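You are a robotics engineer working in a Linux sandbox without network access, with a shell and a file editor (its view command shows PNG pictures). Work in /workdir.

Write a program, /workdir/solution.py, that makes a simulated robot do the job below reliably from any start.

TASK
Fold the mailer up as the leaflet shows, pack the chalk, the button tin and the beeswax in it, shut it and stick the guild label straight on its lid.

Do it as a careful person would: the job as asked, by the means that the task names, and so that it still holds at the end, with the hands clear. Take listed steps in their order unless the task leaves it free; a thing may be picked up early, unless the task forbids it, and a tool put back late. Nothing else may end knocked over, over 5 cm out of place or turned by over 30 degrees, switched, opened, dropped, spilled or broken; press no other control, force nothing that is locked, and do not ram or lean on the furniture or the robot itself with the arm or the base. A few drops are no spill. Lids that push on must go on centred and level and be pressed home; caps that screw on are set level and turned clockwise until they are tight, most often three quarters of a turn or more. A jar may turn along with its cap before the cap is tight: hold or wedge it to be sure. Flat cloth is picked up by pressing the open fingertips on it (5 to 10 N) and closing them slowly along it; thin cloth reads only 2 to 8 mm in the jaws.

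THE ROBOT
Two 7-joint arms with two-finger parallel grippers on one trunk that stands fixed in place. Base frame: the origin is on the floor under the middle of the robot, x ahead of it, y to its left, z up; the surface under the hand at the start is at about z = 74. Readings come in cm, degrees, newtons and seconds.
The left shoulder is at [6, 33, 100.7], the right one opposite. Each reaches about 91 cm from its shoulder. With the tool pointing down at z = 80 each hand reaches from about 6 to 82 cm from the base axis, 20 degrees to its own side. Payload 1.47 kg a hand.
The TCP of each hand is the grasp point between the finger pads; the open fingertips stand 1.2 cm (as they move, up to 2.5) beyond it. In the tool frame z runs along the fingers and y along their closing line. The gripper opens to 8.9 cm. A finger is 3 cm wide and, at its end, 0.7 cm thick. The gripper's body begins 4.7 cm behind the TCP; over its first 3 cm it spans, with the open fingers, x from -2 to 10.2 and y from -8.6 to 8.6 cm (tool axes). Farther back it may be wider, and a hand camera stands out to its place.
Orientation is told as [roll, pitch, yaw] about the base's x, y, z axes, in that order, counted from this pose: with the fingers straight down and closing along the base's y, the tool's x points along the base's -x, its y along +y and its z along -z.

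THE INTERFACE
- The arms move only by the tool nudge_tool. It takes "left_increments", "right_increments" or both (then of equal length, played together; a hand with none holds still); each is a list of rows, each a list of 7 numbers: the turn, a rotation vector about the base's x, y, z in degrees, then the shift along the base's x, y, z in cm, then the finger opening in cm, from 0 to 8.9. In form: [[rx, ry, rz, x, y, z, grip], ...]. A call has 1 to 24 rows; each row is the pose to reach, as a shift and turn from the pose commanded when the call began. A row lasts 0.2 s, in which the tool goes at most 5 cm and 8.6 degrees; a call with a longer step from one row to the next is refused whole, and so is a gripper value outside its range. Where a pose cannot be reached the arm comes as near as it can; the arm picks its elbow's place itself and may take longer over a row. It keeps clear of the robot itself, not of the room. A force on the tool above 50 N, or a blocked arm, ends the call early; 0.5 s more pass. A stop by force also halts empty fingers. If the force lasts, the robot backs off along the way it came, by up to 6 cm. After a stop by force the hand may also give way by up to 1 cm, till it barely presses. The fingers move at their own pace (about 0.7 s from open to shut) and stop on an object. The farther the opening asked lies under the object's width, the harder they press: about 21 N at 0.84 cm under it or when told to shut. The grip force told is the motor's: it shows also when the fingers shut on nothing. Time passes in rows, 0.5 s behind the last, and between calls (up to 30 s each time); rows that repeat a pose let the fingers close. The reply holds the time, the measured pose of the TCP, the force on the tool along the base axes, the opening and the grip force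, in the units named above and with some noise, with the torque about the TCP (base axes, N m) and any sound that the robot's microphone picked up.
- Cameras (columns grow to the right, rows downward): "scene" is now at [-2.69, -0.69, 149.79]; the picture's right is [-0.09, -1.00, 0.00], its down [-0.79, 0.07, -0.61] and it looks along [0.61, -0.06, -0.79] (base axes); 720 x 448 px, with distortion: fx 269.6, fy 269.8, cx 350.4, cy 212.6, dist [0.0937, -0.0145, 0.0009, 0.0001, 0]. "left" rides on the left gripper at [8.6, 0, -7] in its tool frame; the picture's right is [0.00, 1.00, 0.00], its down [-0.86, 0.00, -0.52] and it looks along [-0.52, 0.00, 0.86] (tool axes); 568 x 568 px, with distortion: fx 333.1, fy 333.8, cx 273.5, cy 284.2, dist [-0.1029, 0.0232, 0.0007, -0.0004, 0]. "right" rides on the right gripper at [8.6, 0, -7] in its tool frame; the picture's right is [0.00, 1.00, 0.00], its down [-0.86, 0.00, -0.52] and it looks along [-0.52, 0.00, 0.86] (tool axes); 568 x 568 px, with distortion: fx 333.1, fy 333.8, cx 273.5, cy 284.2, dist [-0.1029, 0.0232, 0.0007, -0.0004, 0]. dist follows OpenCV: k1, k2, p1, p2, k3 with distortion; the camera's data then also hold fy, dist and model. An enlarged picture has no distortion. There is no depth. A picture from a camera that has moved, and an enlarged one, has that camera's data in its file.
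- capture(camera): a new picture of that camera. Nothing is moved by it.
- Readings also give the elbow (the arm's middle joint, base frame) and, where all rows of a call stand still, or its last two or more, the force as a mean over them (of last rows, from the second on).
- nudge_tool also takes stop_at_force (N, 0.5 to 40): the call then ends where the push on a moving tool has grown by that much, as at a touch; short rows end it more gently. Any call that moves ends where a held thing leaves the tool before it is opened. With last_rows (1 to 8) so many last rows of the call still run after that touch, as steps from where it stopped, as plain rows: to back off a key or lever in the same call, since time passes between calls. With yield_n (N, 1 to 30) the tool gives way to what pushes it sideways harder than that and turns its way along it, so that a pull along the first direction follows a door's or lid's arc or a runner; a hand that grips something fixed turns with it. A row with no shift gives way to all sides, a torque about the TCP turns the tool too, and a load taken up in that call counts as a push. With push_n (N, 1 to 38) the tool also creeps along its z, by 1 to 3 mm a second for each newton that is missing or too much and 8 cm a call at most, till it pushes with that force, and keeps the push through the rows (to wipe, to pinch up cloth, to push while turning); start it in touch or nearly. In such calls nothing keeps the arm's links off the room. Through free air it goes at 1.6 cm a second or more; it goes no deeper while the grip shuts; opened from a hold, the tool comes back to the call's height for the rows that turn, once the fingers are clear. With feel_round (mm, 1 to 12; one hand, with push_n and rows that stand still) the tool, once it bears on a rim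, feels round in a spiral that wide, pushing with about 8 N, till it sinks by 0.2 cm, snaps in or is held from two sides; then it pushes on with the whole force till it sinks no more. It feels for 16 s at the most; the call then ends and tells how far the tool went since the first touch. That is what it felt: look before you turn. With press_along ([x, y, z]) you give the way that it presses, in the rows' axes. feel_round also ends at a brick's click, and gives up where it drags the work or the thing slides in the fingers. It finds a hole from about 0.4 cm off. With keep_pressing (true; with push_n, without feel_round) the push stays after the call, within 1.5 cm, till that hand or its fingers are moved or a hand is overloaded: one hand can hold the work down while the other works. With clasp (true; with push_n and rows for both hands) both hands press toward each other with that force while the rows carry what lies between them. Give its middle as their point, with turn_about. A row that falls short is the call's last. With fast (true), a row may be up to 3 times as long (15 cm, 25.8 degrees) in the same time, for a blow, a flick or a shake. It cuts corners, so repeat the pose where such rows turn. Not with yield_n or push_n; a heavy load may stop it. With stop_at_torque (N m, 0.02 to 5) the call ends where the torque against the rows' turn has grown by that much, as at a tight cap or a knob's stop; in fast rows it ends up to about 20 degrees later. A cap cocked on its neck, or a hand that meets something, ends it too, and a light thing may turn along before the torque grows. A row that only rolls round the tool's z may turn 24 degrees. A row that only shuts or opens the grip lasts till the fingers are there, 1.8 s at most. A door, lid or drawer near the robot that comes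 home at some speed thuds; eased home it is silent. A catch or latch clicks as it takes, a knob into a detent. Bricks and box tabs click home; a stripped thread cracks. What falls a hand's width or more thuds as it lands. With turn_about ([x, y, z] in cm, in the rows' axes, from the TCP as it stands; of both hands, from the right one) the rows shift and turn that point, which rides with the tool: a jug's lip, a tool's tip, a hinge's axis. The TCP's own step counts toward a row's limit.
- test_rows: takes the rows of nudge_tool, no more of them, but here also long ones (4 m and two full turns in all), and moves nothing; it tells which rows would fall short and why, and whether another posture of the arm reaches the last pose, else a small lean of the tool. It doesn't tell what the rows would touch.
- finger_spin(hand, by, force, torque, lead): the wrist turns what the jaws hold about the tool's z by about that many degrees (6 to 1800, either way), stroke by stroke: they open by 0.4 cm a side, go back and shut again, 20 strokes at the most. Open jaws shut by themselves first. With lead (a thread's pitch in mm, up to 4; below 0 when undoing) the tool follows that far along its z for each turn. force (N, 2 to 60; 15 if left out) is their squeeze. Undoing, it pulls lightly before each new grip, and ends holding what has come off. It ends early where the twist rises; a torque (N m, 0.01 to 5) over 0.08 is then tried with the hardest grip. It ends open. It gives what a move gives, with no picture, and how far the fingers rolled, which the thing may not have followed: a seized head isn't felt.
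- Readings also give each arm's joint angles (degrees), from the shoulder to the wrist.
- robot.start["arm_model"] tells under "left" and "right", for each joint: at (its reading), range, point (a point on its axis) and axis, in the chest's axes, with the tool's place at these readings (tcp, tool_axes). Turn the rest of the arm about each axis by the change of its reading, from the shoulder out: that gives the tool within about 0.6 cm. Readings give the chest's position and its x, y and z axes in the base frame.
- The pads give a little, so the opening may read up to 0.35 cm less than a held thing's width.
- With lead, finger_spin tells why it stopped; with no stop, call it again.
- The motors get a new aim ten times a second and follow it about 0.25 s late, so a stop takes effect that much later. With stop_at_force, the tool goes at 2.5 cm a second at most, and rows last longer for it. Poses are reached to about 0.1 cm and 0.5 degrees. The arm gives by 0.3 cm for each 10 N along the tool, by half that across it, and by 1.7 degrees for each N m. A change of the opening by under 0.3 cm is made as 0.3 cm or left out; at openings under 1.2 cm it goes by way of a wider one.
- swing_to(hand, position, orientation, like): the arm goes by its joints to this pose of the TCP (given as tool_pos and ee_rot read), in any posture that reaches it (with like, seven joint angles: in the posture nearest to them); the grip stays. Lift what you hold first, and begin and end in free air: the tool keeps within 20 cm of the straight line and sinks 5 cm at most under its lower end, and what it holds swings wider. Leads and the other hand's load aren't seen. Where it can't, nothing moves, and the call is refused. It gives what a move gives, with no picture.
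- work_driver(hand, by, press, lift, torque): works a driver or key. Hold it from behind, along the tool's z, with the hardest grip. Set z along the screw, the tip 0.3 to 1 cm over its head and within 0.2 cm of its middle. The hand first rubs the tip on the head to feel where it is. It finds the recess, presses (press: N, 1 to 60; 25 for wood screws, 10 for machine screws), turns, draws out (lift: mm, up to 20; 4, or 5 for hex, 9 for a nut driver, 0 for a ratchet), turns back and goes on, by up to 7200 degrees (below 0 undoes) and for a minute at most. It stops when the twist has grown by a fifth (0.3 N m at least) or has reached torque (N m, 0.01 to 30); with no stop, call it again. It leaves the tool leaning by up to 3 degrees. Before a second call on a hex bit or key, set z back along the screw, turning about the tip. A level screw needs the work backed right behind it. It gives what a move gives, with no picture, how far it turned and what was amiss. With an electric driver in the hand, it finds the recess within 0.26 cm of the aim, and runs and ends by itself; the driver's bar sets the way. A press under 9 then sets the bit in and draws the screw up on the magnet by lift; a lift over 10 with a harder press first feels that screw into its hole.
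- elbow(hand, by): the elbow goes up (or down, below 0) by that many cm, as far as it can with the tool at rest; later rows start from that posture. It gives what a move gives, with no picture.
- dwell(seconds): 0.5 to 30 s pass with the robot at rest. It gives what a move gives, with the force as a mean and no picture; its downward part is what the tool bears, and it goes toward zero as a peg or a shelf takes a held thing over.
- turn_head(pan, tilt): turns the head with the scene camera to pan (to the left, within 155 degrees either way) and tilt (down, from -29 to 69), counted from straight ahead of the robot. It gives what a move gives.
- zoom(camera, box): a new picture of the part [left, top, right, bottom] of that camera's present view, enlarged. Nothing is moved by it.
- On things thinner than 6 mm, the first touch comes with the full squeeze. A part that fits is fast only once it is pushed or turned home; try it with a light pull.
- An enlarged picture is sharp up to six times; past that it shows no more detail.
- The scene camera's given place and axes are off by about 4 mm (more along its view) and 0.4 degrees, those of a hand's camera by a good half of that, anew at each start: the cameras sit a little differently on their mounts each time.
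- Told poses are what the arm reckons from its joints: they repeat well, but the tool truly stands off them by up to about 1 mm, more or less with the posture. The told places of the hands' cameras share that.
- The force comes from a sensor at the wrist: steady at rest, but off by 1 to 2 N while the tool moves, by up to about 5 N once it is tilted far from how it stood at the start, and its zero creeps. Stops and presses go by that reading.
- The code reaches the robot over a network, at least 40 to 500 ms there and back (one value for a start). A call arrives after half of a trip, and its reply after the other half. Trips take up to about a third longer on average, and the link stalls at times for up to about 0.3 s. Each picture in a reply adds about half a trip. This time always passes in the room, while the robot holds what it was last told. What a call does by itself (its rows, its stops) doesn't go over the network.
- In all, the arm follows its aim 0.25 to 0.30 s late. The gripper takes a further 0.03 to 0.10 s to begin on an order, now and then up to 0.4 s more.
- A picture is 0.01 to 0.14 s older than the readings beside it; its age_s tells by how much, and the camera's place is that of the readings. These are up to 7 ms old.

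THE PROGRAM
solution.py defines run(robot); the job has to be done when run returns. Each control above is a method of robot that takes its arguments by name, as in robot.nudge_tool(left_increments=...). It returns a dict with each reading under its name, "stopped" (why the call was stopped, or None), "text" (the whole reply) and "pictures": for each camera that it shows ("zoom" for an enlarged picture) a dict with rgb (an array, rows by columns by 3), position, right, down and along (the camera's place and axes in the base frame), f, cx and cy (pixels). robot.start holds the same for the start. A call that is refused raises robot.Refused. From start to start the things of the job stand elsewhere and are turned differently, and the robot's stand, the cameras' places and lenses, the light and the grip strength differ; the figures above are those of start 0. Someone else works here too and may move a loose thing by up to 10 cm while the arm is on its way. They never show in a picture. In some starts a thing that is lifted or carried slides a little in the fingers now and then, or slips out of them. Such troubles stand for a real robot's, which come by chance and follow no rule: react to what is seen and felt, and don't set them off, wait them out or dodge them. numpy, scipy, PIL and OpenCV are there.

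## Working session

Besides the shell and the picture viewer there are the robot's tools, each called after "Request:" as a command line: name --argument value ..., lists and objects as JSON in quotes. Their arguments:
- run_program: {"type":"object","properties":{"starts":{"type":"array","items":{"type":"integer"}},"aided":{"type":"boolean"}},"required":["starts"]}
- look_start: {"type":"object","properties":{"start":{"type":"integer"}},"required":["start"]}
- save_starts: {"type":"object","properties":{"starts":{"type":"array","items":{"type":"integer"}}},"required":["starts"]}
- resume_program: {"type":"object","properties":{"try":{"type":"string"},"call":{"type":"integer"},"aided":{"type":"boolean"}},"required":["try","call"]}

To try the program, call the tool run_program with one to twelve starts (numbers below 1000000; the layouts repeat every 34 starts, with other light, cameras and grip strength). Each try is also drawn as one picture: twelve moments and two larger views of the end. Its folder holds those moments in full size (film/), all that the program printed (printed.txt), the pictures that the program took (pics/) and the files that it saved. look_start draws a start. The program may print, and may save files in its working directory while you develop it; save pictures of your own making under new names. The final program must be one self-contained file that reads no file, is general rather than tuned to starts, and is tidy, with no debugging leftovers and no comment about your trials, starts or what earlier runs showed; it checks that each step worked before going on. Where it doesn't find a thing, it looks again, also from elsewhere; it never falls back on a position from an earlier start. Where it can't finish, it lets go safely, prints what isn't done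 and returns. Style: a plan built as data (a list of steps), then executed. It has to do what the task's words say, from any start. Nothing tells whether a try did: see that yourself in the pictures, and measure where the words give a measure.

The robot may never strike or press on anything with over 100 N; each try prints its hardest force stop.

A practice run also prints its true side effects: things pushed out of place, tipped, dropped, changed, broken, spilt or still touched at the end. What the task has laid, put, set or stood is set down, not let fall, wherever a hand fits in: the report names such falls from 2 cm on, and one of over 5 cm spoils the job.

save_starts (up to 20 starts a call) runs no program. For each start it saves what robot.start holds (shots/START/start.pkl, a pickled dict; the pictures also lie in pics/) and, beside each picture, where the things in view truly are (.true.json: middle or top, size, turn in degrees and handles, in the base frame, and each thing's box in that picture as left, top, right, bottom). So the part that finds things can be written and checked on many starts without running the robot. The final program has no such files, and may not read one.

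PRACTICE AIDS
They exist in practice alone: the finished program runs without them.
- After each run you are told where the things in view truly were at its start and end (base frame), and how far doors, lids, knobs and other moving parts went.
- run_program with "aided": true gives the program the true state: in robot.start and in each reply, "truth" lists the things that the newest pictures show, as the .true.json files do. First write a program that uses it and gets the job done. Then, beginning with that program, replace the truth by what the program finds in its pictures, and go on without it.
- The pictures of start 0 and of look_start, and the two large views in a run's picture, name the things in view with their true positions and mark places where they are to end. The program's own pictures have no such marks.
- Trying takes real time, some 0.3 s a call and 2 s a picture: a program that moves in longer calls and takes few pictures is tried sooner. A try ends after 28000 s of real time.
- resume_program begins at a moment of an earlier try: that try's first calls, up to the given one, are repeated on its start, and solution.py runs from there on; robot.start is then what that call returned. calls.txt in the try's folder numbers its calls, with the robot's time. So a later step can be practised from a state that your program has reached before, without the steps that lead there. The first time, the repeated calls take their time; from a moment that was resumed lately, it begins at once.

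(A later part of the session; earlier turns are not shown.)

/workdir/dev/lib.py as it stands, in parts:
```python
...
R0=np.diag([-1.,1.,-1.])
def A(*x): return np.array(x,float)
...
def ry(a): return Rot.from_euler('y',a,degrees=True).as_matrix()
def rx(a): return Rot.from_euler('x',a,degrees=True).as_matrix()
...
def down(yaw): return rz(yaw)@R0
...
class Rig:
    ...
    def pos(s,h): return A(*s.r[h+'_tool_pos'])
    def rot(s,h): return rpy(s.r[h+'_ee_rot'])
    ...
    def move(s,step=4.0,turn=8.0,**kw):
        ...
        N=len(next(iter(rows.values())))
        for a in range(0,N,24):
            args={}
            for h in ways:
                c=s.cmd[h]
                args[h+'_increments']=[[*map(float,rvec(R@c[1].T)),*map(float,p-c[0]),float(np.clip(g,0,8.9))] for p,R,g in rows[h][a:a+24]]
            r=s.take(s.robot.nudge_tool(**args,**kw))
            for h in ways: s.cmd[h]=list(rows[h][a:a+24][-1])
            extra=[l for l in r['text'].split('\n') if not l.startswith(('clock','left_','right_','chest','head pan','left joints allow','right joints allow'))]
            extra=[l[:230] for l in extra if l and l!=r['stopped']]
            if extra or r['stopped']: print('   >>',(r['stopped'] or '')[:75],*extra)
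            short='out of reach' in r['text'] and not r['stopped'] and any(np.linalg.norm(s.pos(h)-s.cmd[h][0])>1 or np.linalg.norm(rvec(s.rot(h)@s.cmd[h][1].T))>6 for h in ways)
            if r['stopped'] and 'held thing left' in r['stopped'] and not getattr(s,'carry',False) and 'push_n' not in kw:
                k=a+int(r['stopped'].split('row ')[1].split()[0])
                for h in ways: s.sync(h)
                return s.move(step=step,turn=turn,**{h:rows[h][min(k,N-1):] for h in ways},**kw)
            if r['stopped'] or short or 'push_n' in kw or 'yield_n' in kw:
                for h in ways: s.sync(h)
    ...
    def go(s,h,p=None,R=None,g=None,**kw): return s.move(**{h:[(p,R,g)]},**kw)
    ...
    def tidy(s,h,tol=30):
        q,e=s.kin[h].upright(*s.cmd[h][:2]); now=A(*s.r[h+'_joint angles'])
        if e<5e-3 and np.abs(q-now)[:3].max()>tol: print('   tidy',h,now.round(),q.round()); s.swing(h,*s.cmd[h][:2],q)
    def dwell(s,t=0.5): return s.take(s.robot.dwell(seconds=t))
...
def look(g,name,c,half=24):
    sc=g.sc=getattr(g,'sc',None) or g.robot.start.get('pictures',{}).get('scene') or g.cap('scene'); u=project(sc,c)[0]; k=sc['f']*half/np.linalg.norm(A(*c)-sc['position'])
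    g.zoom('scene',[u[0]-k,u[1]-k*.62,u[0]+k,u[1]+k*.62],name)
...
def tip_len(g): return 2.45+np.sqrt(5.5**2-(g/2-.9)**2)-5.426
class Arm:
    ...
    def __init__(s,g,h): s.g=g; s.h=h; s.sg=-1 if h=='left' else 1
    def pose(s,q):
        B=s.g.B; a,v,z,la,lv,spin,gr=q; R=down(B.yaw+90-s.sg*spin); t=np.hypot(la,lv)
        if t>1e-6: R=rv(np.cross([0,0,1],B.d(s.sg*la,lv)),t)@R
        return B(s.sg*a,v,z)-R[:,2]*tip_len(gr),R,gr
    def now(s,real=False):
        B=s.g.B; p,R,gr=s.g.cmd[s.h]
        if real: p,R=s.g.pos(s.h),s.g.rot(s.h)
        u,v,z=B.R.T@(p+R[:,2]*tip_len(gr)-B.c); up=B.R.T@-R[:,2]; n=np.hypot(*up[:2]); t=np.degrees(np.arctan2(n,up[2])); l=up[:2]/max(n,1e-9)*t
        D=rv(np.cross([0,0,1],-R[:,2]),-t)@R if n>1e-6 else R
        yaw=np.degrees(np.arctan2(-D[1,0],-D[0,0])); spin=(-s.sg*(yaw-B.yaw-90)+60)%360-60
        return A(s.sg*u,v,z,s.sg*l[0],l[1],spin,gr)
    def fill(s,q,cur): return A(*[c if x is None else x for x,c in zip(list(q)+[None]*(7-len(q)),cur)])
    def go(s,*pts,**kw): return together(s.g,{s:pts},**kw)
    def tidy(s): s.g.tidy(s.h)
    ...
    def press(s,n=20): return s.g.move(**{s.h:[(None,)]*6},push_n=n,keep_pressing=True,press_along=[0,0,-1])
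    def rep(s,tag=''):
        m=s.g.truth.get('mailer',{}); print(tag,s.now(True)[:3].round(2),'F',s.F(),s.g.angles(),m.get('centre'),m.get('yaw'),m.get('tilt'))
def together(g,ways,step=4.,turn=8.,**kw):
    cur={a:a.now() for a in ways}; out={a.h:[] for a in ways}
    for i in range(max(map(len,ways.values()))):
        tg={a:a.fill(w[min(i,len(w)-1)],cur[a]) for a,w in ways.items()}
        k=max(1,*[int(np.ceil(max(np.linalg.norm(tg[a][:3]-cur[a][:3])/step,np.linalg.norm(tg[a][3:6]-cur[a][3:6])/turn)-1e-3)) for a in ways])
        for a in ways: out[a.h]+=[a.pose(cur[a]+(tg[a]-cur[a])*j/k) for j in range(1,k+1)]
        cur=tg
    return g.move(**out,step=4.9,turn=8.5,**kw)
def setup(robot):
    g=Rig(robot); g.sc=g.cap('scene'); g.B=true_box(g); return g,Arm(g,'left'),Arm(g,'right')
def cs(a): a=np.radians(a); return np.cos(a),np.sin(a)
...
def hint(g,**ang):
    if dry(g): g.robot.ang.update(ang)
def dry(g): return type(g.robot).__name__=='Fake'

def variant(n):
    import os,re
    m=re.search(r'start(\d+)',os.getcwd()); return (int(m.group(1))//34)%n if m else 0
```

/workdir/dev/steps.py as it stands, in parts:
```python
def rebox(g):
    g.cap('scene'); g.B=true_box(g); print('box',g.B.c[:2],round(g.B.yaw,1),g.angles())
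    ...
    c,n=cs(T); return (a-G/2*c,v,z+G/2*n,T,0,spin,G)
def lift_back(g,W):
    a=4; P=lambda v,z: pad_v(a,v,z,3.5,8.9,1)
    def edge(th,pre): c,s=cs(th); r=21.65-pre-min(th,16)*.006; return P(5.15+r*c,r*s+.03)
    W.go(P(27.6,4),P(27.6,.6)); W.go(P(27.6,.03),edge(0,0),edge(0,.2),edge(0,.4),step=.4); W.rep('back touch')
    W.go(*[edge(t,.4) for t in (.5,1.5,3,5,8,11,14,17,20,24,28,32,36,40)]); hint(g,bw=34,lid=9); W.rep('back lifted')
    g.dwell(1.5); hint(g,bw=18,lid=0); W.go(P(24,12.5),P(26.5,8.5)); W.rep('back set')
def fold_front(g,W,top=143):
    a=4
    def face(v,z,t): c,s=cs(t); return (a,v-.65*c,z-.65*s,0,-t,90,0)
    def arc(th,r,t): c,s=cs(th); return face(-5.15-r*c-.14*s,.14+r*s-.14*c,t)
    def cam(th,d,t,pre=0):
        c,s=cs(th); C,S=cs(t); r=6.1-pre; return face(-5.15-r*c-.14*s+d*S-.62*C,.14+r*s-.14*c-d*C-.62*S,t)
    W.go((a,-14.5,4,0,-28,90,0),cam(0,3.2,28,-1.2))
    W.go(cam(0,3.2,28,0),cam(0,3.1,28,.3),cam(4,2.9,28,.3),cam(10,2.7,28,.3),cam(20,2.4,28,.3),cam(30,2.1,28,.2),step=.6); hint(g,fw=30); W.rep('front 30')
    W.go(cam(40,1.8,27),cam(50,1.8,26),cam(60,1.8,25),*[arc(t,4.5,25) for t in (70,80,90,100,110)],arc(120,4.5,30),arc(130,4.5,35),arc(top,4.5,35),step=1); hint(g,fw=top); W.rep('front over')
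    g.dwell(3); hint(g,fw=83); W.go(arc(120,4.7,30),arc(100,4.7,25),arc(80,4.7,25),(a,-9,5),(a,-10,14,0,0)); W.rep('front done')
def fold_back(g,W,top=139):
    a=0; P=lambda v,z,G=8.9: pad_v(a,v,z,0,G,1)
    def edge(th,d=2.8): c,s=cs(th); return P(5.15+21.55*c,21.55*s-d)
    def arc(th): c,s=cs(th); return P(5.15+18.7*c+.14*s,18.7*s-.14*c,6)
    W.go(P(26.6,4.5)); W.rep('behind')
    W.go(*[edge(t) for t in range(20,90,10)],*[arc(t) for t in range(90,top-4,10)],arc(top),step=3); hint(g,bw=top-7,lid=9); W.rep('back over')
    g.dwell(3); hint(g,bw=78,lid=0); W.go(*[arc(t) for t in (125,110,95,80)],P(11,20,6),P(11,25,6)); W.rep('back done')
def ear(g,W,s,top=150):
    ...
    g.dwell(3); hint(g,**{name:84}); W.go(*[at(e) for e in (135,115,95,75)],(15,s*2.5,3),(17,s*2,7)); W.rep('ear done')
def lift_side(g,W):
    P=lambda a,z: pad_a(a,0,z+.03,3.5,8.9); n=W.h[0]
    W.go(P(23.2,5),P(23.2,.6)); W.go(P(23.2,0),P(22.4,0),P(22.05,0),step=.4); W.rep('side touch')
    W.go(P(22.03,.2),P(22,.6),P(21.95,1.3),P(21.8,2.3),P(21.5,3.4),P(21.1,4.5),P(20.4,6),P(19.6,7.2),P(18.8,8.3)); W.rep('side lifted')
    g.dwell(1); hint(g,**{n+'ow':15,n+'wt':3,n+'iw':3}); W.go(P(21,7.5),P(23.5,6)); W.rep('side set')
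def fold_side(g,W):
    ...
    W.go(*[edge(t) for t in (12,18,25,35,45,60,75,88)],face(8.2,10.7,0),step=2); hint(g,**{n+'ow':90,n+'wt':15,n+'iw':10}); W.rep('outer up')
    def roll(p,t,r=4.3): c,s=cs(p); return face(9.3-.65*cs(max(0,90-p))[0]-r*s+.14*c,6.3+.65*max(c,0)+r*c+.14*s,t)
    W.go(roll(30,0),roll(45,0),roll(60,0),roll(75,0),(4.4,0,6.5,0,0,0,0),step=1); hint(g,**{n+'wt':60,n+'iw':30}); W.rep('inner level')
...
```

Request:
run_program --starts '[2]' --aided true

```text
start 2: the program ran to its end; ended at 170 s after 66 calls; force stops 0; side effects: swap box is still touched; picture: runs/025_start2/film.png
truly, at the start (base frame, cm): mailer middle [52.9, 1.6, 74.1], turned -90.0 degrees; chalk middle [74.9, 25.7, 74.8], turned -118.0 degrees; mailer inside top [53.3, 1.6, 74.3], turned -90.0 degrees; button tin middle [59.6, 41.2, 74.8], turned 105.0 degrees; beeswax middle [65.1, 22.5, 74.8], turned -157.0 degrees; guild label middle [55.4, -39.6, 81.6], turned -74.0 degrees; mailer right inner wall middle [52.7, -17.5, 74.1], turned to -0.0 degrees (shut 90.0, open 0.0); mailer right wall top middle [52.7, -14.2, 74.1], turned to -0.0 degrees (shut 90.0, open 0.0); mailer right outer wall middle [52.8, -10.8, 74.1], turned to -0.0 degrees (shut 90.0, open 0.0); mailer right back ear middle [60.8, -9.7, 74.1], turned to 0.0 degrees (shut 90.0, open 0.0); label feeder middle [60.5, -38.1, 77.7], turned -74.0 degrees; mailer right front ear middle [44.7, -9.6, 74.1], turned to -0.0 degrees (shut 90.0, open 0.0); mailer left inner wall middle [53.0, 20.7, 74.1], turned to -0.0 degrees (shut 90.0, open 0.0); mailer right lid wing middle [69.0, -9.0, 74.1], turned to 0.0 degrees (shut 90.0, open 0.0); mailer left wall top middle [53.0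, 17.4, 74.1], turned to -0.0 degrees (shut 90.0, open 0.0); mailer left outer wall middle [53.0, 14.0, 74.1], turned to -0.0 degrees (shut 90.0, open 0.0)
truly, at the end (base frame, cm): mailer middle [47.0, 2.2, 74.1], turned -91.0 degrees; chalk middle [74.9, 25.7, 74.8], turned -118.0 degrees; mailer inside top [47.4, 2.1, 74.3], turned -91.0 degrees; button tin middle [59.6, 41.2, 74.8], turned 105.0 degrees; beeswax middle [65.1, 22.5, 74.8], turned -157.0 degrees; mailer right front ear middle [41.1, -9.0, 77.0], turned to -0.8 degrees (shut 90.0, open 0.0); mailer right outer wall middle [46.9, -10.2, 74.2], turned to 0.1 degrees (shut 90.0, open 0.0); mailer front wall middle [41.2, 2.2, 77.1], turned to 77.8 degrees (shut 90.0, open 0.0); mailer right wall top middle [46.8, -13.6, 74.2], turned to 1.1 degrees (shut 90.0, open 0.0); mailer right back ear middle [54.9, -9.2, 74.2], turned to 0.1 degrees (shut 90.0, open 0.0); mailer back wall middle [55.2, 2.1, 74.2], turned to -0.0 degrees (shut 90.0, open 0.0); mailer right inner wall middle [46.8, -16.9, 74.2], turned to 0.0 degrees (shut 90.0, open 0.0); mailer left front ear middle [43.5, 11.4, 77.5], turned to 84.6 degrees (shut 90.0, open 0.0); mailer left inner wall middle [47.2, 21.2, 74.2], turned to 0.0 degrees (shut 90.0, open 0.0); mailer left wall top middle [47.2, 17.9, 74.2], turned to -0.0 degrees (shut 90.0, open 0.0); mailer left outer wall middle [47.1, 14.6, 74.2], turned to 0.0 degrees (shut 90.0, open 0.0)
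truly, parts that move: mailer right inner wall turns from 90 (shut) to 0 (open) degrees: -0 at the start, -0 to 0.1 on the way, 0 at the end; mailer right wall top turns from 90 (shut) to 0 (open) degrees: -0 at the start, -0 to 1.2 on the way, 1.1 at the end; mailer right outer wall turns from 90 (shut) to 0 (open) degrees: -0 at the start, -0.1 to 0.1 on the way, 0.1 at the end; mailer right back ear turns from 90 (shut) to 0 (open) degrees: 0 at the start, 0 to 0.1 on the way, 0.1 at the end; mailer right front ear turns from 90 (shut) to 0 (open) degrees: -0 at the start, -4.8 to -0 on the way, -0.8 at the end; mailer left inner wall turns from 90 (shut) to 0 (open) degrees: -0 at the start, -0 to -0 on the way, 0 at the end; mailer right lid wing turns from 90 (shut) to 0 (open) degrees: 0 at the start, 0 to 0 on the way, 0 at the end; mailer left wall top turns from 90 (shut) to 0 (open) degrees: -0 at the start, -0.1 to -0 on the way, -0 at the end
91.0 0
box [46.7  1.8] -90.6 fw=78 lfe=-1
   tidy left [-90.  53. 115. 144. -49.  73. -35.] [ 16. -21.   0. 148.   0.  52. -75.]
   >> stopped in row 4 (right hand): the held thing left the tool; the commanded 
back touch [ 4.09 21.96  0.37] F [-0.7  3.2 -0.1] fw=78 lfe=-1 rfe=-1 [46.6, 1.9, 74.1] -91.0 0
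back lifted [ 4.01 16.82 13.9 ] F [0.2 0.2 0.1] fw=78 lfe=-1 lid=0 rfe=-1 [46.7, 1.9, 74.1] -91.0 0
back set [ 4.01 22.    8.91] F [-0.   0.  -0.1] fw=78 lfe=-1 lid=0 rfe=-1 [46.7, 1.9, 74.1] -91.0 0
   >> stopped in row 3 (right hand): the held thing left the tool; the commanded 
behind [1.000e-02 2.206e+01 4.640e+00] F [-0.1  0.  -0.5] rfe=-1 rwt=1 [46.7, 1.9, 74.2] -91.0 0
back over [ -0.02 -12.    12.5 ] F [0.2 0.1 0. ] fw=78 lfe=-1 rfe=-1 rwt=1 [46.7, 1.9, 74.2] -91.0 0
back done [1.000e-02 7.930e+00 2.506e+01] F [0.  0.2 0.1] fw=78 lfe=-1 rfe=-1 rwt=1 [46.7, 1.9, 74.2] -91.0 0
box [46.7  1.9] -90.6 fw=78 lfe=-1 rfe=-1 rwt=1
   >> stopped in row 5 (right hand): the held thing left the tool; the commanded 
ear over [ 7.12 -3.01  1.78] F [0.8 0.9 0.3] fw=74 lfe=147 rfe=-1 rwt=1 [46.8, 2.0, 74.1] -91.0 0
ear done [17.03 -2.08  7.01] F [ 0.3  0.2 -0.2] fw=74 lfe=85 rfe=-1 rwt=1 [46.9, 2.1, 74.1] -91.0 0
ear over [7.3  3.12 1.7 ] F [-0.2  0.2  0. ] fw=74 lfe=85 rfe=-1 rwt=1 [46.9, 2.1, 74.1] -91.0 0
ear done [17.03  1.9   7.04] F [ 0.   0.1 -0.1] fw=74 lfe=85 rfe=-1 rwt=1 [46.9, 2.1, 74.1] -91.0 0
box [46.9  2.1] -90.6 fw=74 lfe=85 rfe=-1 rwt=1
side touch [17.68  0.    0.46] F [ 2.5 -0.2  2.7] fw=74 lfe=85 rfe=-1 rwt=1 [46.9, 2.1, 74.1] -91.0 0
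side lifted [14.28 -0.07  8.7 ] F [ 0.2  0.2 -0.1] fw=74 lfe=85 rfe=-1 rwt=1 [46.9, 2.1, 74.1] -91.0 0
side set [19.06 -0.07  6.32] F [0.2 0.3 0.2] fw=74 lfe=85 rfe=-1 rwt=1 [47.0, 2.1, 74.1] -91.0 0
outer up [ 8.79 -0.08 10.74] F [0.2 0.1 0. ] fw=74 lfe=85 rfe=-1 rwt=1 [47.0, 2.1, 74.1] -91.0 0
inner level [ 4.38 -0.01  6.53] F [-0.2  0.1  0.3] fw=74 lfe=85 rfe=-1 rwt=1 [47.0, 2.1, 74.1] -91.0 0
opened [ 7.61 -0.03  6.65] F [-0.  0.  0.] fw=74 lfe=85 rfe=-1 rwt=1 [47.0, 2.1, 74.1] -91.0 0
down [ 7.97 -0.02  2.39] F [ 0.1 -0.   0.2] fw=74 lfe=86 rfe=-1 rwt=1 [47.0, 2.1, 74.1] -91.0 0
pinched [ 8.93 -0.01  2.06] F [0.2 1.1 1.2] fw=74 lfe=91 rfe=-1 rwt=1 [47.0, 2.1, 74.1] -91.0 0
0.31
seated [8.89 0.12 1.82] F [1.4 1.5 6.5] fw=77 lfe=92 rfe=-1 rwt=1 [47.0, 2.1, 74.1] -91.0 0
free [ 8.95 -0.05  9.1 ] F [-0.   0.   0.1] fw=78 lfe=85 rfe=-1 rwt=1 [47.0, 2.1, 74.1] -91.0 0
box [47.   2.2] -90.6 fw=78 lfe=85 rfe=-1 rwt=1
```

```bash
cd /workdir; dev/pr 025 200 | head -12; ls runs/025*/ runs/025*/film; sed -n 1,30p runs/025*/calls.txt | tr '\n' ';'; dev/sheet 025 2 600 'c' 'b'
```

```text
/workdir/runs/025_start2
[52.9  1.6 74. ] -90.5
   tidy left [ 144.  -37. -117.   98.  -36.   68. -143.] [  14.   21.    0.  101.    0.   59. -167.]
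   tidy right [ -37.   48.   74.   96.  -48.   75. -133.] [  17.   22.    0.   99.    0.   59. -163.]
box [46.5  1.6] -90.6 
front 30 [  4.11 -10.64   0.33] F [ 1.2 -3.1 -2.9] bw=7 fw=13 low=1 [46.6, 1.8, 74.7] -91.0 7
front over [ 3.98 -2.26  2.83] F [-0.  -3.7  6.6] fw=136 lfe=-3 rfe=-3 [46.6, 1.8, 74.1] -91.0 0
front done [  4.01 -10.01  13.99] F [ 0.1 -0.   0. ] fw=78 lfe=-1 [46.7, 1.8, 74.1] -91.0 0
box [46.7  1.8] -90.6 fw=78 lfe=-1
   tidy left [-90.  53. 115. 144. -49.  73. -35.] [ 16. -21.   0. 148.   0.  52. -75.]
   >> stopped in row 4 (right hand): the held thing left the tool; the commanded 
back touch [ 4.09 21.96  0.37] F [-0.7  3.2 -0.1] fw=78 lfe=-1 rfe=-1 [46.6, 1.9, 74.1] -91.0 0
runs/025_start2/:
a.json
a.png
b.json
b.png
c.json
c.png
calls.txt
film
film.png
joints.txt
pics
printed.txt
solution.py

runs/025_start2/film:
00_0s.png
01_16s.png
02_23s.png
03_43s.png
04_56s.png
05_68s.png
06_94s.png
07_102s.png
08_120s.png
09_141s.png
10_158s.png
11_170s.png
1 0.3 s capture;2 2.8 s nudge_tool;3 6.6 s swing_to;4 9.2 s swing_to;5 11.3 s nudge_tool;6 15.9 s nudge_tool;7 16.4 s capture;8 20.9 s nudge_tool;9 23.1 s nudge_tool;10 26.2 s nudge_tool;11 29.6 s nudge_tool;12 33.9 s nudge_tool;13 37.8 s dwell;14 40.6 s nudge_tool;15 43.4 s nudge_tool;16 43.8 s capture;17 47.8 s swing_to;18 49.5 s nudge_tool;19 53.5 s nudge_tool;20 55.7 s nudge_tool;21 58.1 s nudge_tool;22 61.1 s nudge_tool;23 65.1 s nudge_tool;24 67.6 s dwell;25 70.0 s nudge_tool;26 71.6 s nudge_tool;27 76.3 s nudge_tool;28 78.5 s nudge_tool;29 80.0 s nudge_tool;30 85.7 s nudge_tool;/workdir/runs/025_start2 2
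```

View /tmp/s.png

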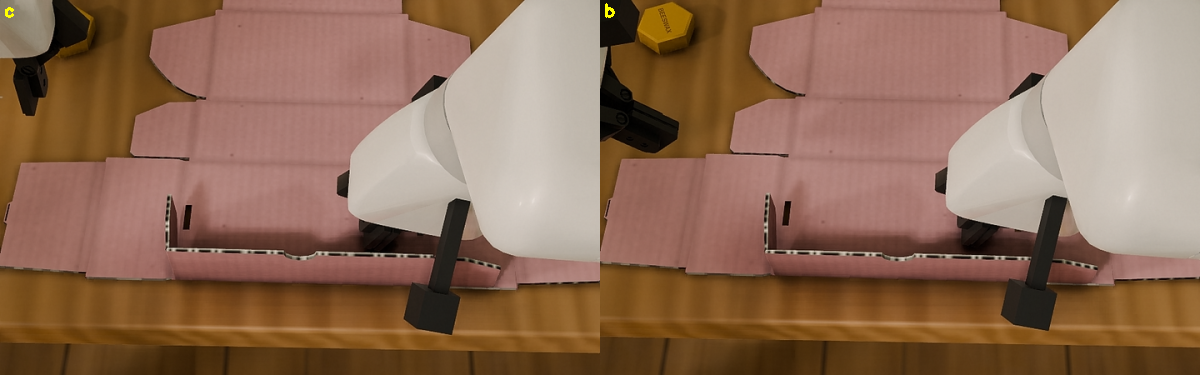

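```bash
cd /workdir
python3 - <<'E'
s=open('dev/lib.py').read()
a=s.index("    def pose(s,q):"); b=s.index("    def fill(s,q,cur)")
s=s[:a]+'''    def pose(s,q):
        B=s.g.B; a,v,z,la,lv,spin,gr=q; R=B.R@rx(-lv)@ry(s.sg*la)@down(90-s.sg*spin)
        return B(s.sg*a,v,z)-R[:,2]*tip_len(gr),R,gr
    def now(s,real=False):
        B=s.g.B; p,R,gr=s.g.cmd[s.h]
        if real: p,R=s.g.pos(s.h),s.g.rot(s.h)
        u,v,z=B.R.T@(p+R[:,2]*tip_len(gr)-B.c); x,y,w=Rot.from_matrix(B.R.T@R@R0).as_euler('XYZ',degrees=True)
        return A(s.sg*u,v,z,s.sg*y,-x,(s.sg*(90-w)+60)%360-60,gr)
'''+s[b:]
s=s.replace("s.now(True)[:3].round(2),'F'","s.now(True)[:3].round(2).tolist(),'F'")
s=s.replace("    extra=[l[:230]","    extra=[l[:230]")
open('dev/lib.py','w').write(s)
s=open('dev/steps.py').read()
a=s.index('def lift_back'); b=s.index('def fold_front')
s=s[:a]+'''def on_front(a,th,r,la,G,base=0,dz=0):
    "finger tips on the front wall (folded th) with the base raised by base about the back hinge"
    c,s=cs(th); v,z=-10.3-r*c,r*s; C,S=cs(base)
    return (a,5.15+v*C+z*S,.14-v*S+z*C+dz,la,th-90+base,90,G)
def pinch_front(g,Hd,th=80,a=3.5,la=30):
    Hd.go(on_front(a+3.5,th,9,la,4.5),on_front(a,th,3,la,4.5),step=3); Hd.go(on_front(a,th,3,la,0)); Hd.rep('pinched front'); print(g.r[Hd.h+'_width'])
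def release_front(g,Hd,th=80,a=3.5,la=30):
    Hd.go(on_front(a,th,3,la,0)); Hd.go(on_front(a,th,3,la,4.5)); Hd.go(on_front(a+3.5,th,9.5,la,4.5))
def set_back(g,W,Hd,top=50):
    W.press(10)
    Hd.go(*[on_front(3.5,80,3,30,0,b) for b in range(5,top+1,5)]); Hd.rep('base up'); g.dwell(1.5)
    Hd.go(*[on_front(3.5,80,3,30,0,b) for b in range(top-5,24,-5)]); Hd.rep('base back')
    W.go((5,8.2,2),(17,8.2,10)); Hd.go(*[on_front(3.5,80,3,30,0,b) for b in range(20,-1,-5)]); hint(g,bw=25); Hd.rep('base down')
'''+s[b:]
a=s.index('def lift_side'); b=s.index("    def roll(p,t,r=4.3)")
s=s[:a]+'''def fold_side(g,W,Hd):
    n=W.h[0]
    def face(a,z,t): c,s=cs(t); return (a+.65*c,0,z-.65*s,t,0,0,0)
    def edge(th,d=2.4):
        t=np.interp(th,[15,60],[45,0]); c,s=cs(th); C,S=cs(t); return face(9.3+13*c-d*S+.62*C,max(.14+13*s-d*C-.62*S,1.2),t)
    together(g,{Hd:[on_front(3.5,80,3,30,0),on_front(3.5,76,3,30,0,dz=5.5)],W:[(26,0,5,45,0,0,0),(25,0,.8)]})
    W.go((21.3,0,.8)); W.rep('under')
    Hd.go(on_front(3.5,80,3,30,0),on_front(3.5,90,3,30,0,dz=-.1),step=2); hint(g,**{n+'ow':10,n+'wt':4,n+'iw':4}); W.rep('on finger')
    W.go(*[edge(t) for t in (15,20,25,30,37,45,52,60,70,80,88)],face(8.2,10.7,0),step=2); hint(g,**{n+'ow':90,n+'wt':15,n+'iw':10}); W.rep('outer up')
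'''+s[b:]
open('dev/steps.py','w').write(s)
E
cat > dev/e10.py <<'E'
def run(robot):
    g,L,R=setup(robot)
    if not dry(g): L.now()
    together(g,{R:[(-3,2.2,3,0,35,0,4),(4,2,12,10,10,30),(10,-4,13,30,-10,90,4.5)],L:[(20,2,14,20,0,90,0),(14,8.2,10,35,0)]}); R.tidy(); L.tidy()
    pinch_front(g,R); L.go((4,8.2,1.5)); set_back(g,L,R); release_front(g,R); rebox(g)
    together(g,{R:[(14.8,-1.5,10,45,0,90,4),(14.8,-1.5,1.8)],L:[(18,18,16,0,0,90,8.9),(8,24,14)]})
    R.press(22); fold_back(g,L); L.go((18,11,25)); rebox(g); look(g,'a',g.B(0,0,4),22); L.tidy()
    together(g,{R:[(14.8,-1.5,3),(14,-3,12,30,-10,90,4.5)],L:[(22,0,18,30,0,90,0)]}); R.tidy(); pinch_front(g,R); R.go(on_front(3.5,90,3,30,0,dz=-.1))
    ear(g,L,-1); ear(g,L,1); rebox(g); look(g,'b',g.B(0,0,4),22)
    L.go((24,0,10,45,0,45,0)); L.tidy(); fold_side(g,L,R); L.go((20,0,14)); rebox(g); look(g,'c',g.B(0,0,4),22)
E
sed -i 's/^def run(robot):\n    g,L,R=setup(robot)$//' dev/e10.py
python3 - <<'E'
s=open('/workdir/dev/e10.py').read()
s=s.replace("    if not dry(g): L.now()\n","    if dry(g): hint(g,fw=80); together(g,{R:[(-3,2.2,12,0,35,0,4)],L:[(22,-8,14,0,0,90,0)]})\n")
open('/workdir/dev/e10.py','w').write(s)
E
dev/mk dev/steps.py dev/e10.py; dev/dry 46.6 1.8 -90
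```

```text
ok
   tidy right [-82.  35. 103. 151. -25.  19. -53.] [  28.  -10.    0.  149.   52.   28. -109.]
   tidy left [  55.   25.  -54.  118.   65.   65. -126.] [   6.   16.    0.  120.   47.   51. -117.]
    #7 t=18 rcard(0.7, 'link', 'fw')
pinched front
0.0
    #10 t=25 hh(1.3, 'cam', 'cam') rcard(0.9, 'link', 'fw')
base up
    #12 t=28 hh(1.7, 'cam', 'cam')
base back
    #14 t=32 rcard(0.7, 'link', 'fw')
base down
    #15 t=33 rcard(0.7, 'link', 'fw')
box [46.6  1.8] -90.0 
behind
    #22 t=46 lcard(0.9, 'link', 'tuck')
back over
back done
box [46.6  1.8] -90.0 
    #30 t=60 rcard(0.7, 'link', 'fw')
pinched front
0.0
    #31 t=61 rcard(-0.0, 'link', 'fw')
    #33 t=66 lcard(0.7, 'link', 'fw')
ear over
    #35 t=72 lcard(0.2, 'link', 'lfe')
ear done
    #37 t=77 lcard(-0.3, 'link', 'llw')
ear over
    #39 t=83 lcard(0.1, 'link', 'llw')
ear done
box [46.6  1.8] -90.0 
    #42 t=86 lREACH(4.4,) lJOINT(7, 0)
    #43 t=88 lREACH(20.7,) lJOINT(7, 0) rcard(-0.0, 'link', 'fw')
    #44 t=89 lREACH(4.8,) lJOINT(7, 0) lJUMP(45,)
under
    #45 t=90 rcard(-0.0, 'link', 'fw')
on finger
    #46 t=94 lJOINT(7, 0)
outer up
    #47 t=97 hh(-0.6, 'body', 'cam') lcard(-0.6, 'link', 'liw')
inner level
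    #48 t=98 hh(-0.4, 'body', 'cam')
opened
    #49 t=101 hh(1.4, 'cam', 'palm') lcard(-0.1, 'link', 'liw')
down
    #50 t=103 lcard(0.4, 'link', 'lwt')
pinched
0.0
    #51 t=104 lcard(0.3, 'link', 'lwt')
seated
free
box [46.6  1.8] -90.0 
time 108 calls 55
```

```bash
cd /workdir; python3 - <<'E'
s=open('dev/steps.py').read()
a=s.index('def on_front'); b=s.index('def fold_front')
s=s[:a]+'''def on_front(th,G=0,r=3.2,base=0,dz=0):
    "finger tips on the front wall (folded th) with the base raised by base about the back hinge"
    c,s=cs(th); v,z=-10.3-r*c,r*s; C,S=cs(base)
    return (4+(r-3.2)*.6,5.15+v*C+z*S,.14-v*S+z*C+dz,36,th-90+base,90,G)
def pinch_front(g,Hd,th=80):
    Hd.go(on_front(th,4.5,9.5),on_front(th,4.5),step=3); Hd.go(on_front(th)); Hd.rep('pinched front'); print(g.r[Hd.h+'_width'])
def release_front(g,Hd,th=80):
    Hd.go(on_front(th)); Hd.go(on_front(th,4.5)); Hd.go(on_front(th,4.5,10))
def set_back(g,W,Hd,top=50):
    W.press(10)
    Hd.go(*[on_front(80,base=b) for b in range(5,top+1,5)]); Hd.rep('base up'); g.dwell(1.5)
    Hd.go(*[on_front(80,base=b) for b in range(top-5,24,-5)]); Hd.rep('base back')
    W.go((6,8.2,2),(19,8.2,12)); Hd.go(*[on_front(80,base=b) for b in range(20,-1,-5)]); hint(g,bw=25); Hd.rep('base down')
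'''+s[b:]
a=s.index('def fold_side')
s=s[:a]+'''def fold_side(g,W,Hd):
    n=W.h[0]; V=1
    def face(a,z,t): c,s=cs(t); return (a+.65*c,V,z-.65*s,t,0,0,0)
    def edge(th,d=2.4):
        t=np.interp(th,[15,60],[45,0]); o=np.interp(t,[0,8],[1.27,1.6]); c,s=cs(th); C,S=cs(t); return (9.3+13*c-d*S+o*C,V,max(.14+13*s-d*C-o*S,1.4),t,0,t*1.2,0)
    together(g,{Hd:[on_front(80),on_front(76,dz=6)],W:[(26,V,5,45,0,54,0),(25,V,1.4)]})
    W.go((21.5,V,1.4)); W.rep('under')
    Hd.go(on_front(80),on_front(90,dz=-.1),step=2); hint(g,**{n+'ow':12,n+'wt':4,n+'iw':4}); W.rep('on finger')
    W.go(*[edge(t) for t in (20,25,30,37,45,52,60,70,80,88)],face(8.2,10.7,0),step=2); hint(g,**{n+'ow':90,n+'wt':15,n+'iw':10}); W.rep('outer up')
    def roll(p,t,r=4.3): c,s=cs(p); return face(9.3-.65*cs(max(0,90-p))[0]-r*s+.14*c,6.3+.65*max(c,0)+r*c+.14*s,t)
    W.go(roll(30,0),roll(45,0),roll(60,0),roll(75,0),(4.4,V,6.5,0,0,0,0),step=1); hint(g,**{n+'wt':60,n+'iw':30}); W.rep('inner level')
    def jaw(ai,ao,z): return ((ai+ao)/2,V,z,0,0,0,ao-ai)
    W.go(jaw(4.4,5.4,6.6),jaw(4.4,8,6.6),jaw(4.4,11,6.6),jaw(4.4,11,6.6)); W.rep('opened')
    W.go(jaw(4.5,10.7,5.6),jaw(4.6,10,4.7),jaw(5,9.6,3.8),jaw(5.6,9.5,3),jaw(6.4,9.5,2.4),step=.5); hint(g,**{n+'wt':90,n+'iw':60}); W.rep('down')
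    W.go(jaw(7.2,9.5,2.1),jaw(7.9,9.5,2),(8.98,V,2,0,0,0,0),(8.98,V,2,0,0,0,0),(8.98,V,2,0,0,0,0)); hint(g,**{n+'iw':90}); W.rep('pinched'); print(g.r[W.h+'_width'])
    W.go((8.98,V,1.4),step=.2); W.rep('seated')
    W.go((8.98,V,1.6,0,0,0,3.5),(8.98,V,1.6),(8.98,V,1.6),(8.98,V,9)); W.rep('free')
'''
open('dev/steps.py','w').write(s)
s=open('dev/e10.py').read()
s=s.replace("on_front(3.5,90,3,30,0,dz=-.1)","on_front(90,dz=-.1)").replace("L.go((4,8.2,1.5))","L.go((5,8.2,1.6,40))").replace("(24,0,10,45,0,45,0)","(24,0,10,45,0,54,0)")
open('dev/e10.py','w').write(s)
E
dev/mk dev/steps.py dev/e10.py; dev/dry 46.6 1.8 -90 | grep '#\|tidy'
```

```text
ok
   tidy right [-82.  35. 103. 151. -25.  19. -53.] [  28.  -10.    0.  149.   52.   28. -109.]
   tidy left [  55.   25.  -54.  118.   65.   65. -126.] [   6.   16.    0.  120.   47.   51. -117.]
    #7 t=18 rcard(0.7, 'link', 'fw')
    #10 t=25 rcard(0.7, 'link', 'fw')
    #14 t=32 rcard(0.7, 'link', 'fw')
    #15 t=33 rcard(0.7, 'link', 'fw')
    #22 t=46 lcard(0.9, 'link', 'tuck')
    #30 t=60 rcard(0.7, 'link', 'fw')
    #31 t=61 rcard(-0.2, 'link', 'fw')
    #33 t=67 lcard(0.7, 'link', 'fw')
    #35 t=72 lcard(0.2, 'link', 'lfe')
    #37 t=77 lcard(-0.3, 'link', 'llw')
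    #39 t=83 lcard(0.1, 'link', 'llw')
    #42 t=86 lJOINT(7, 0)
    #43 t=87 lREACH(4.1,) lJOINT(7, 0) rcard(0.2, 'link', 'fw')
    #44 t=88 lREACH(2.8,) lJOINT(7, 0)
    #45 t=90 rcard(-0.2, 'link', 'fw')
    #46 t=94 lREACH(0.9,) lJOINT(7, 4)
    #47 t=97 hh(1.3, 'body', 'cam') lcard(-0.6, 'link', 'liw')
    #48 t=98 hh(1.7, 'cam', 'palm')
    #49 t=101 lcard(-0.1, 'link', 'liw')
    #50 t=103 lcard(0.4, 'link', 'lwt')
    #51 t=104 lcard(0.2, 'link', 'lbe')
    #52 t=106 lcard(0.9, 'bbox', 'lid')
```

```bash
cd /workdir; sed -i 's/t,0,t\*1.2,0)/t,0,t*2,0)/; s/(26,V,5,45,0,54,0)/(26,V,5,45,0,90,0)/' dev/steps.py; sed -i 's/(24,0,10,45,0,54,0)/(24,0,10,45,0,90,0)/' dev/e10.py; dev/mk dev/steps.py dev/e10.py; dev/dry 46.6 1.8 -90 | grep '#\|tidy' | tail -11
```

```text
ok
    #35 t=72 lcard(0.2, 'link', 'lfe')
    #37 t=77 lcard(-0.3, 'link', 'llw')
    #39 t=83 lcard(0.1, 'link', 'llw')
    #43 t=86 rcard(0.2, 'link', 'fw')
    #45 t=89 rcard(-0.2, 'link', 'fw')
    #47 t=97 hh(1.3, 'body', 'cam') lcard(-0.6, 'link', 'liw')
    #48 t=98 hh(1.7, 'cam', 'palm')
    #49 t=101 lcard(-0.1, 'link', 'liw')
    #50 t=103 lcard(0.4, 'link', 'lwt')
    #51 t=104 lcard(0.2, 'link', 'lbe')
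    #52 t=106 lcard(0.9, 'bbox', 'lid')
```

Request:
resume_program --try "025_start2" --call 17 --aided true

```text
start 2: the program ran to its end; ended at 170 s after 53 calls; force stops 1, the hardest at 50 N; side effects: swap box front is still touched; picture: runs/026_start2/film.png
truly, at the start (base frame, cm): mailer middle [52.9, 1.6, 74.1], turned -90.0 degrees; chalk middle [74.9, 25.7, 74.8], turned -118.0 degrees; mailer inside top [53.3, 1.6, 74.3], turned -90.0 degrees; button tin middle [59.6, 41.2, 74.8], turned 105.0 degrees; beeswax middle [65.1, 22.5, 74.8], turned -157.0 degrees; guild label middle [55.4, -39.6, 81.6], turned -74.0 degrees; mailer right inner wall middle [52.7, -17.5, 74.1], turned to -0.0 degrees (shut 90.0, open 0.0); mailer right wall top middle [52.7, -14.2, 74.1], turned to -0.0 degrees (shut 90.0, open 0.0); mailer right outer wall middle [52.8, -10.8, 74.1], turned to -0.0 degrees (shut 90.0, open 0.0); mailer right back ear middle [60.8, -9.7, 74.1], turned to 0.0 degrees (shut 90.0, open 0.0); label feeder middle [60.5, -38.1, 77.7], turned -74.0 degrees; mailer right front ear middle [44.7, -9.6, 74.1], turned to -0.0 degrees (shut 90.0, open 0.0); mailer left inner wall middle [53.0, 20.7, 74.1], turned to -0.0 degrees (shut 90.0, open 0.0); mailer right lid wing middle [69.0, -9.0, 74.1], turned to 0.0 degrees (shut 90.0, open 0.0); mailer left wall top middle [53.0, 17.4, 74.1], turned to -0.0 degrees (shut 90.0, open 0.0); mailer left outer wall middle [53.0, 14.0, 74.1], turned to -0.0 degrees (shut 90.0, open 0.0)
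truly, at the end (base frame, cm): mailer middle [44.7, 1.1, 74.2], turned -89.0 degrees; chalk middle [74.9, 25.7, 74.8], turned -118.0 degrees; mailer inside top [45.1, 1.1, 74.3], turned -89.0 degrees; button tin middle [59.6, 41.2, 74.8], turned 105.0 degrees; beeswax middle [65.1, 22.5, 74.8], turned -157.0 degrees; mailer front wall middle [39.5, 1.0, 77.2], turned to 89.8 degrees (shut 90.0, open 0.0); mailer right front ear middle [39.7, -10.3, 77.1], turned to -0.8 degrees (shut 90.0, open 0.0); mailer right outer wall middle [44.9, -11.3, 74.2], turned to 0.8 degrees (shut 90.0, open 0.0); mailer right wall top middle [45.0, -14.7, 74.2], turned to -0.5 degrees (shut 90.0, open 0.0); mailer back wall middle [51.1, 1.2, 77.0], turned to 65.2 degrees (shut 90.0, open 0.0); mailer right back ear middle [51.3, -10.0, 76.8], turned to 0.1 degrees (shut 90.0, open 0.0); mailer left inner wall middle [44.3, 19.9, 75.6], turned to -0.6 degrees (shut 90.0, open 0.0); mailer left lid wing middle [54.3, 11.7, 84.3], turned to 0.6 degrees (shut 90.0, open 0.0); mailer right inner wall middle [45.1, -18.0, 74.3], turned to 1.1 degrees (shut 90.0, open 0.0); mailer left front ear middle [39.5, 12.2, 77.2], turned to 4.2 degrees (shut 90.0, open 0.0); mailer left wall top middle [44.4, 16.8, 74.4], turned to 21.2 degrees (shut 90.0, open 0.0)
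truly, parts that move: mailer right inner wall turns from 90 (shut) to 0 (open) degrees: -0 at the start, -0 to 1.4 on the way, 1.1 at the end; mailer right wall top turns from 90 (shut) to 0 (open) degrees: -0 at the start, -0.9 to -0 on the way, -0.5 at the end; mailer right outer wall turns from 90 (shut) to 0 (open) degrees: -0 at the start, -0.1 to 0.9 on the way, 0.8 at the end; mailer right back ear turns from 90 (shut) to 0 (open) degrees: 0 at the start, 0 to 0.1 on the way, 0.1 at the end; mailer right front ear turns from 90 (shut) to 0 (open) degrees: -0 at the start, -4.8 to -0 on the way, -0.8 at the end; mailer left inner wall turns from 90 (shut) to 0 (open) degrees: -0 at the start, -0.6 to 10.1 on the way, -0.6 at the end; mailer right lid wing turns from 90 (shut) to 0 (open) degrees: 0 at the start, 0 to 0 on the way, 0 at the end; mailer left wall top turns from 90 (shut) to 0 (open) degrees: -0 at the start, -0.1 to 21.3 on the way, 21.2 at the end
-99.0 0
ear done [16.92, -1.95, 6.3] F [-0.   0.1 -0.1] bw=65 fw=90 lfe=5 low=-0 rfe=-1 row=1 rwt=-1 [44.8, 1.3, 74.2] -89.0 0
   >> stopped in row 5 (left hand): the force on the tool passed its limit at 50  stops so far: 1, the hardest at 50 N
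   >>  stops so far: 1, the hardest at 50 N
ear over [7.45, 3.19, 1.72] F [ 0.3 -0.5  0.4] bw=67 fw=90 lbe=133 lfe=5 llw=1 low=-0 rfe=-1 row=1 [44.8, 1.2, 74.2] -89.0 0
   >>  stops so far: 1, the hardest at 50 N
ear done [17.15, 1.9, 7.0] F [-0.   0.2 -0.1] fw=90 lbe=76 lfe=5 llw=1 low=-0 rfe=-1 row=1 rwt=-1 [44.8, 1.3, 74.2] -89.0 0
box [44.8  1.3] -88.9 fw=90 lbe=76 lfe=5 llw=1 low=-0 rfe=-1 row=1 rwt=-1
   >>  stops so far: 1, the hardest at 50 N
   tidy left [  25.    4.  -38.  140.   54.   63. -139.] [ -13.    3.    0.  140.   52.   62. -138.]
   >>  stops so far: 1, the hardest at 50 N
   >>  stops so far: 1, the hardest at 50 N
under [21.54, 1.02, 1.35] F [ 0.4  0.4 -0.2] bw=66 fw=52 lbe=76 low=2 lwt=0 rfe=-1 row=1 rwt=-1 [44.0, 1.1, 78.2] -89.0 24
   >>  stops so far: 1, the hardest at 50 N
on finger [21.52, 1.02, 1.42] F [ 0.7  0.5 -0.7] bw=66 fw=90 lfe=4 liw=10 low=3 lwt=11 rfe=-1 row=1 rwt=-1 [44.7, 1.1, 74.3] -89.0 1
   >>  stops so far: 1, the hardest at 50 N
outer up [8.82, 1.04, 10.68] F [-0.   0.1  0.1] bw=64 fw=90 lbe=76 lfe=4 llw=1 rfe=-1 row=1 rwt=-1 [44.7, 1.1, 74.2] -89.0 0
   >>  stops so far: 1, the hardest at 50 N
inner level [4.4, 1.03, 6.54] F [-0.   0.   0.2] bw=64 fw=90 lbe=76 lfe=4 llw=1 rfe=-1 row=1 rwt=-1 [44.7, 1.1, 74.2] -89.0 0
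   >>  stops so far: 1, the hardest at 50 N
opened [7.71, 1.03, 6.59] F [-0.2 -0.1  0. ] bw=64 fw=90 lbe=76 lfe=4 llw=1 lwt=21 rfe=-1 row=1 [44.7, 1.1, 74.2] -89.0 0
   >>  stops so far: 1, the hardest at 50 N
down [8.0, 1.02, 2.37] F [0.1 0.1 0.2] bw=64 fw=90 lbe=82 lfe=4 liw=-1 llw=1 lwt=21 rfe=-1 row=1 [44.7, 1.1, 74.2] -89.0 0
   >>  stops so far: 1, the hardest at 50 N
pinched [8.89, 0.95, 2.01] F [-2.  -0.5  0.8] bw=64 fw=90 lbe=89 lfe=4 liw=-1 llw=1 lwt=21 rfe=-1 row=1 [44.7, 1.1, 74.2] -89.0 0
0.31
   >>  stops so far: 1, the hardest at 50 N
seated [8.86, 1.07, 1.93] F [-0.6 -4.6  9.9] bw=65 fw=89 lbe=90 lfe=4 liw=-1 llw=1 lwt=21 rfe=-1 row=1 [44.8, 1.1, 74.2] -89.0 0
   >>  stops so far: 1, the hardest at 50 N
free [9.0, 0.99, 8.94] F [ 0.1 -0.2 -0.3] bw=65 fw=90 lbe=76 lfe=4 llw=1 rfe=-1 row=1 rwt=-0 [44.7, 1.1, 74.2] -89.0 0
   >>  stops so far: 1, the hardest at 50 N
box [44.7  1.1] -88.9 bw=65 fw=90 lfe=4 liw=-1 llw=1 rfe=-1 riw=1 row=1 rwt=-0
```

```bash
cd /workdir; sed -i "s/'left joints allow','right joints allow'))\]/'left joints allow','right joints allow')) and 'stops so far' not in l]/" dev/lib.py; dev/pr 026 200 | grep -v 'so far' | head -18; dev/sheet 026 3 500 'a' 'b' 'c' 'film/0[2-7]*'
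```

```text
pinched front [4.21, -6.02, 1.86] F [-0.   0.1  0. ] fw=80 rfe=-1 [46.1, 1.9, 74.2] -91.0 0
0.31
base up [4.4, -0.27, 9.15] F [ 3.  -7.7  5.3] bw=48 fw=83 lbe=1 lfe=-1 llw=1 low=1 lid=1 rfe=-1 [48.6, 1.8, 78.0] -89.0 48
base back [4.17, -3.68, 6.18] F [-0.8  0.1 -0.7] bw=25 fw=80 lbe=1 llw=1 low=1 lid=1 rfe=-1 row=1 [47.2, 2.0, 76.4] -90.0 25
base down [4.23, -6.05, 1.84] F [ 0.1  0.3 -0.1] bw=20 fw=80 lbe=1 llw=1 rfe=-1 row=1 [46.1, 2.0, 74.2] -90.0 0
box [45.6  1.4] -90.5 fw=75 lbe=1 low=0 rfe=-1 row=1
behind [0.01, 22.03, 3.84] F [ 0.1 -0.  -0.1] bw=16 llw=1 lid=-1 rfe=-1 riw=1 rwt=-1 [45.3, 1.4, 74.2] -90.0 0
back over [0.02, -11.88, 11.72] F [0.  0.7 0.3] fw=75 llw=1 lid=8 rfe=-1 riw=1 rwt=-1 tf=2 [44.9, 1.5, 74.2] -89.0 0
back done [0.07, 7.94, 24.35] F [-0.   0.  -0.1] bw=74 fw=75 lid=1 rfe=-1 riw=1 rwt=-1 tf=2 [44.9, 1.5, 74.2] -89.0 0
box [44.9  1.5] -88.9 bw=74 fw=75 llw=1 rfe=-1 riw=1 rwt=-1 tf=2
pinched front [4.05, -5.88, 2.46] F [0.1 0.5 0.2] bw=72 fw=80 lfe=-1 lid=1 rfe=-1 riw=1 rwt=-1 [44.6, 1.5, 74.2] -89.0 0
0.28
ear over [10.24, -1.95, 1.0] F [43.4  5.7  5.1] bw=65 fw=92 lfe=10 rfe=-1 rwt=-1 [46.1, -2.1, 74.1] -99.0 0
ear done [16.92, -1.95, 6.3] F [-0.   0.1 -0.1] bw=65 fw=90 lfe=5 low=-0 rfe=-1 row=1 rwt=-1 [44.8, 1.3, 74.2] -89.0 0
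ear over [7.45, 3.19, 1.72] F [ 0.3 -0.5  0.4] bw=67 fw=90 lbe=133 lfe=5 llw=1 low=-0 rfe=-1 row=1 [44.8, 1.2, 74.2] -89.0 0
ear done [17.15, 1.9, 7.0] F [-0.   0.2 -0.1] fw=90 lbe=76 lfe=5 llw=1 low=-0 rfe=-1 row=1 rwt=-1 [44.8, 1.3, 74.2] -89.0 0
box [44.8  1.3] -88.9 fw=90 lbe=76 lfe=5 llw=1 low=-0 rfe=-1 row=1 rwt=-1
   tidy left [  25.    4.  -38.  140.   54.   63. -139.] [ -13.    3.    0.  140.   52.   62. -138.]
/workdir/runs/026_start2 9
```

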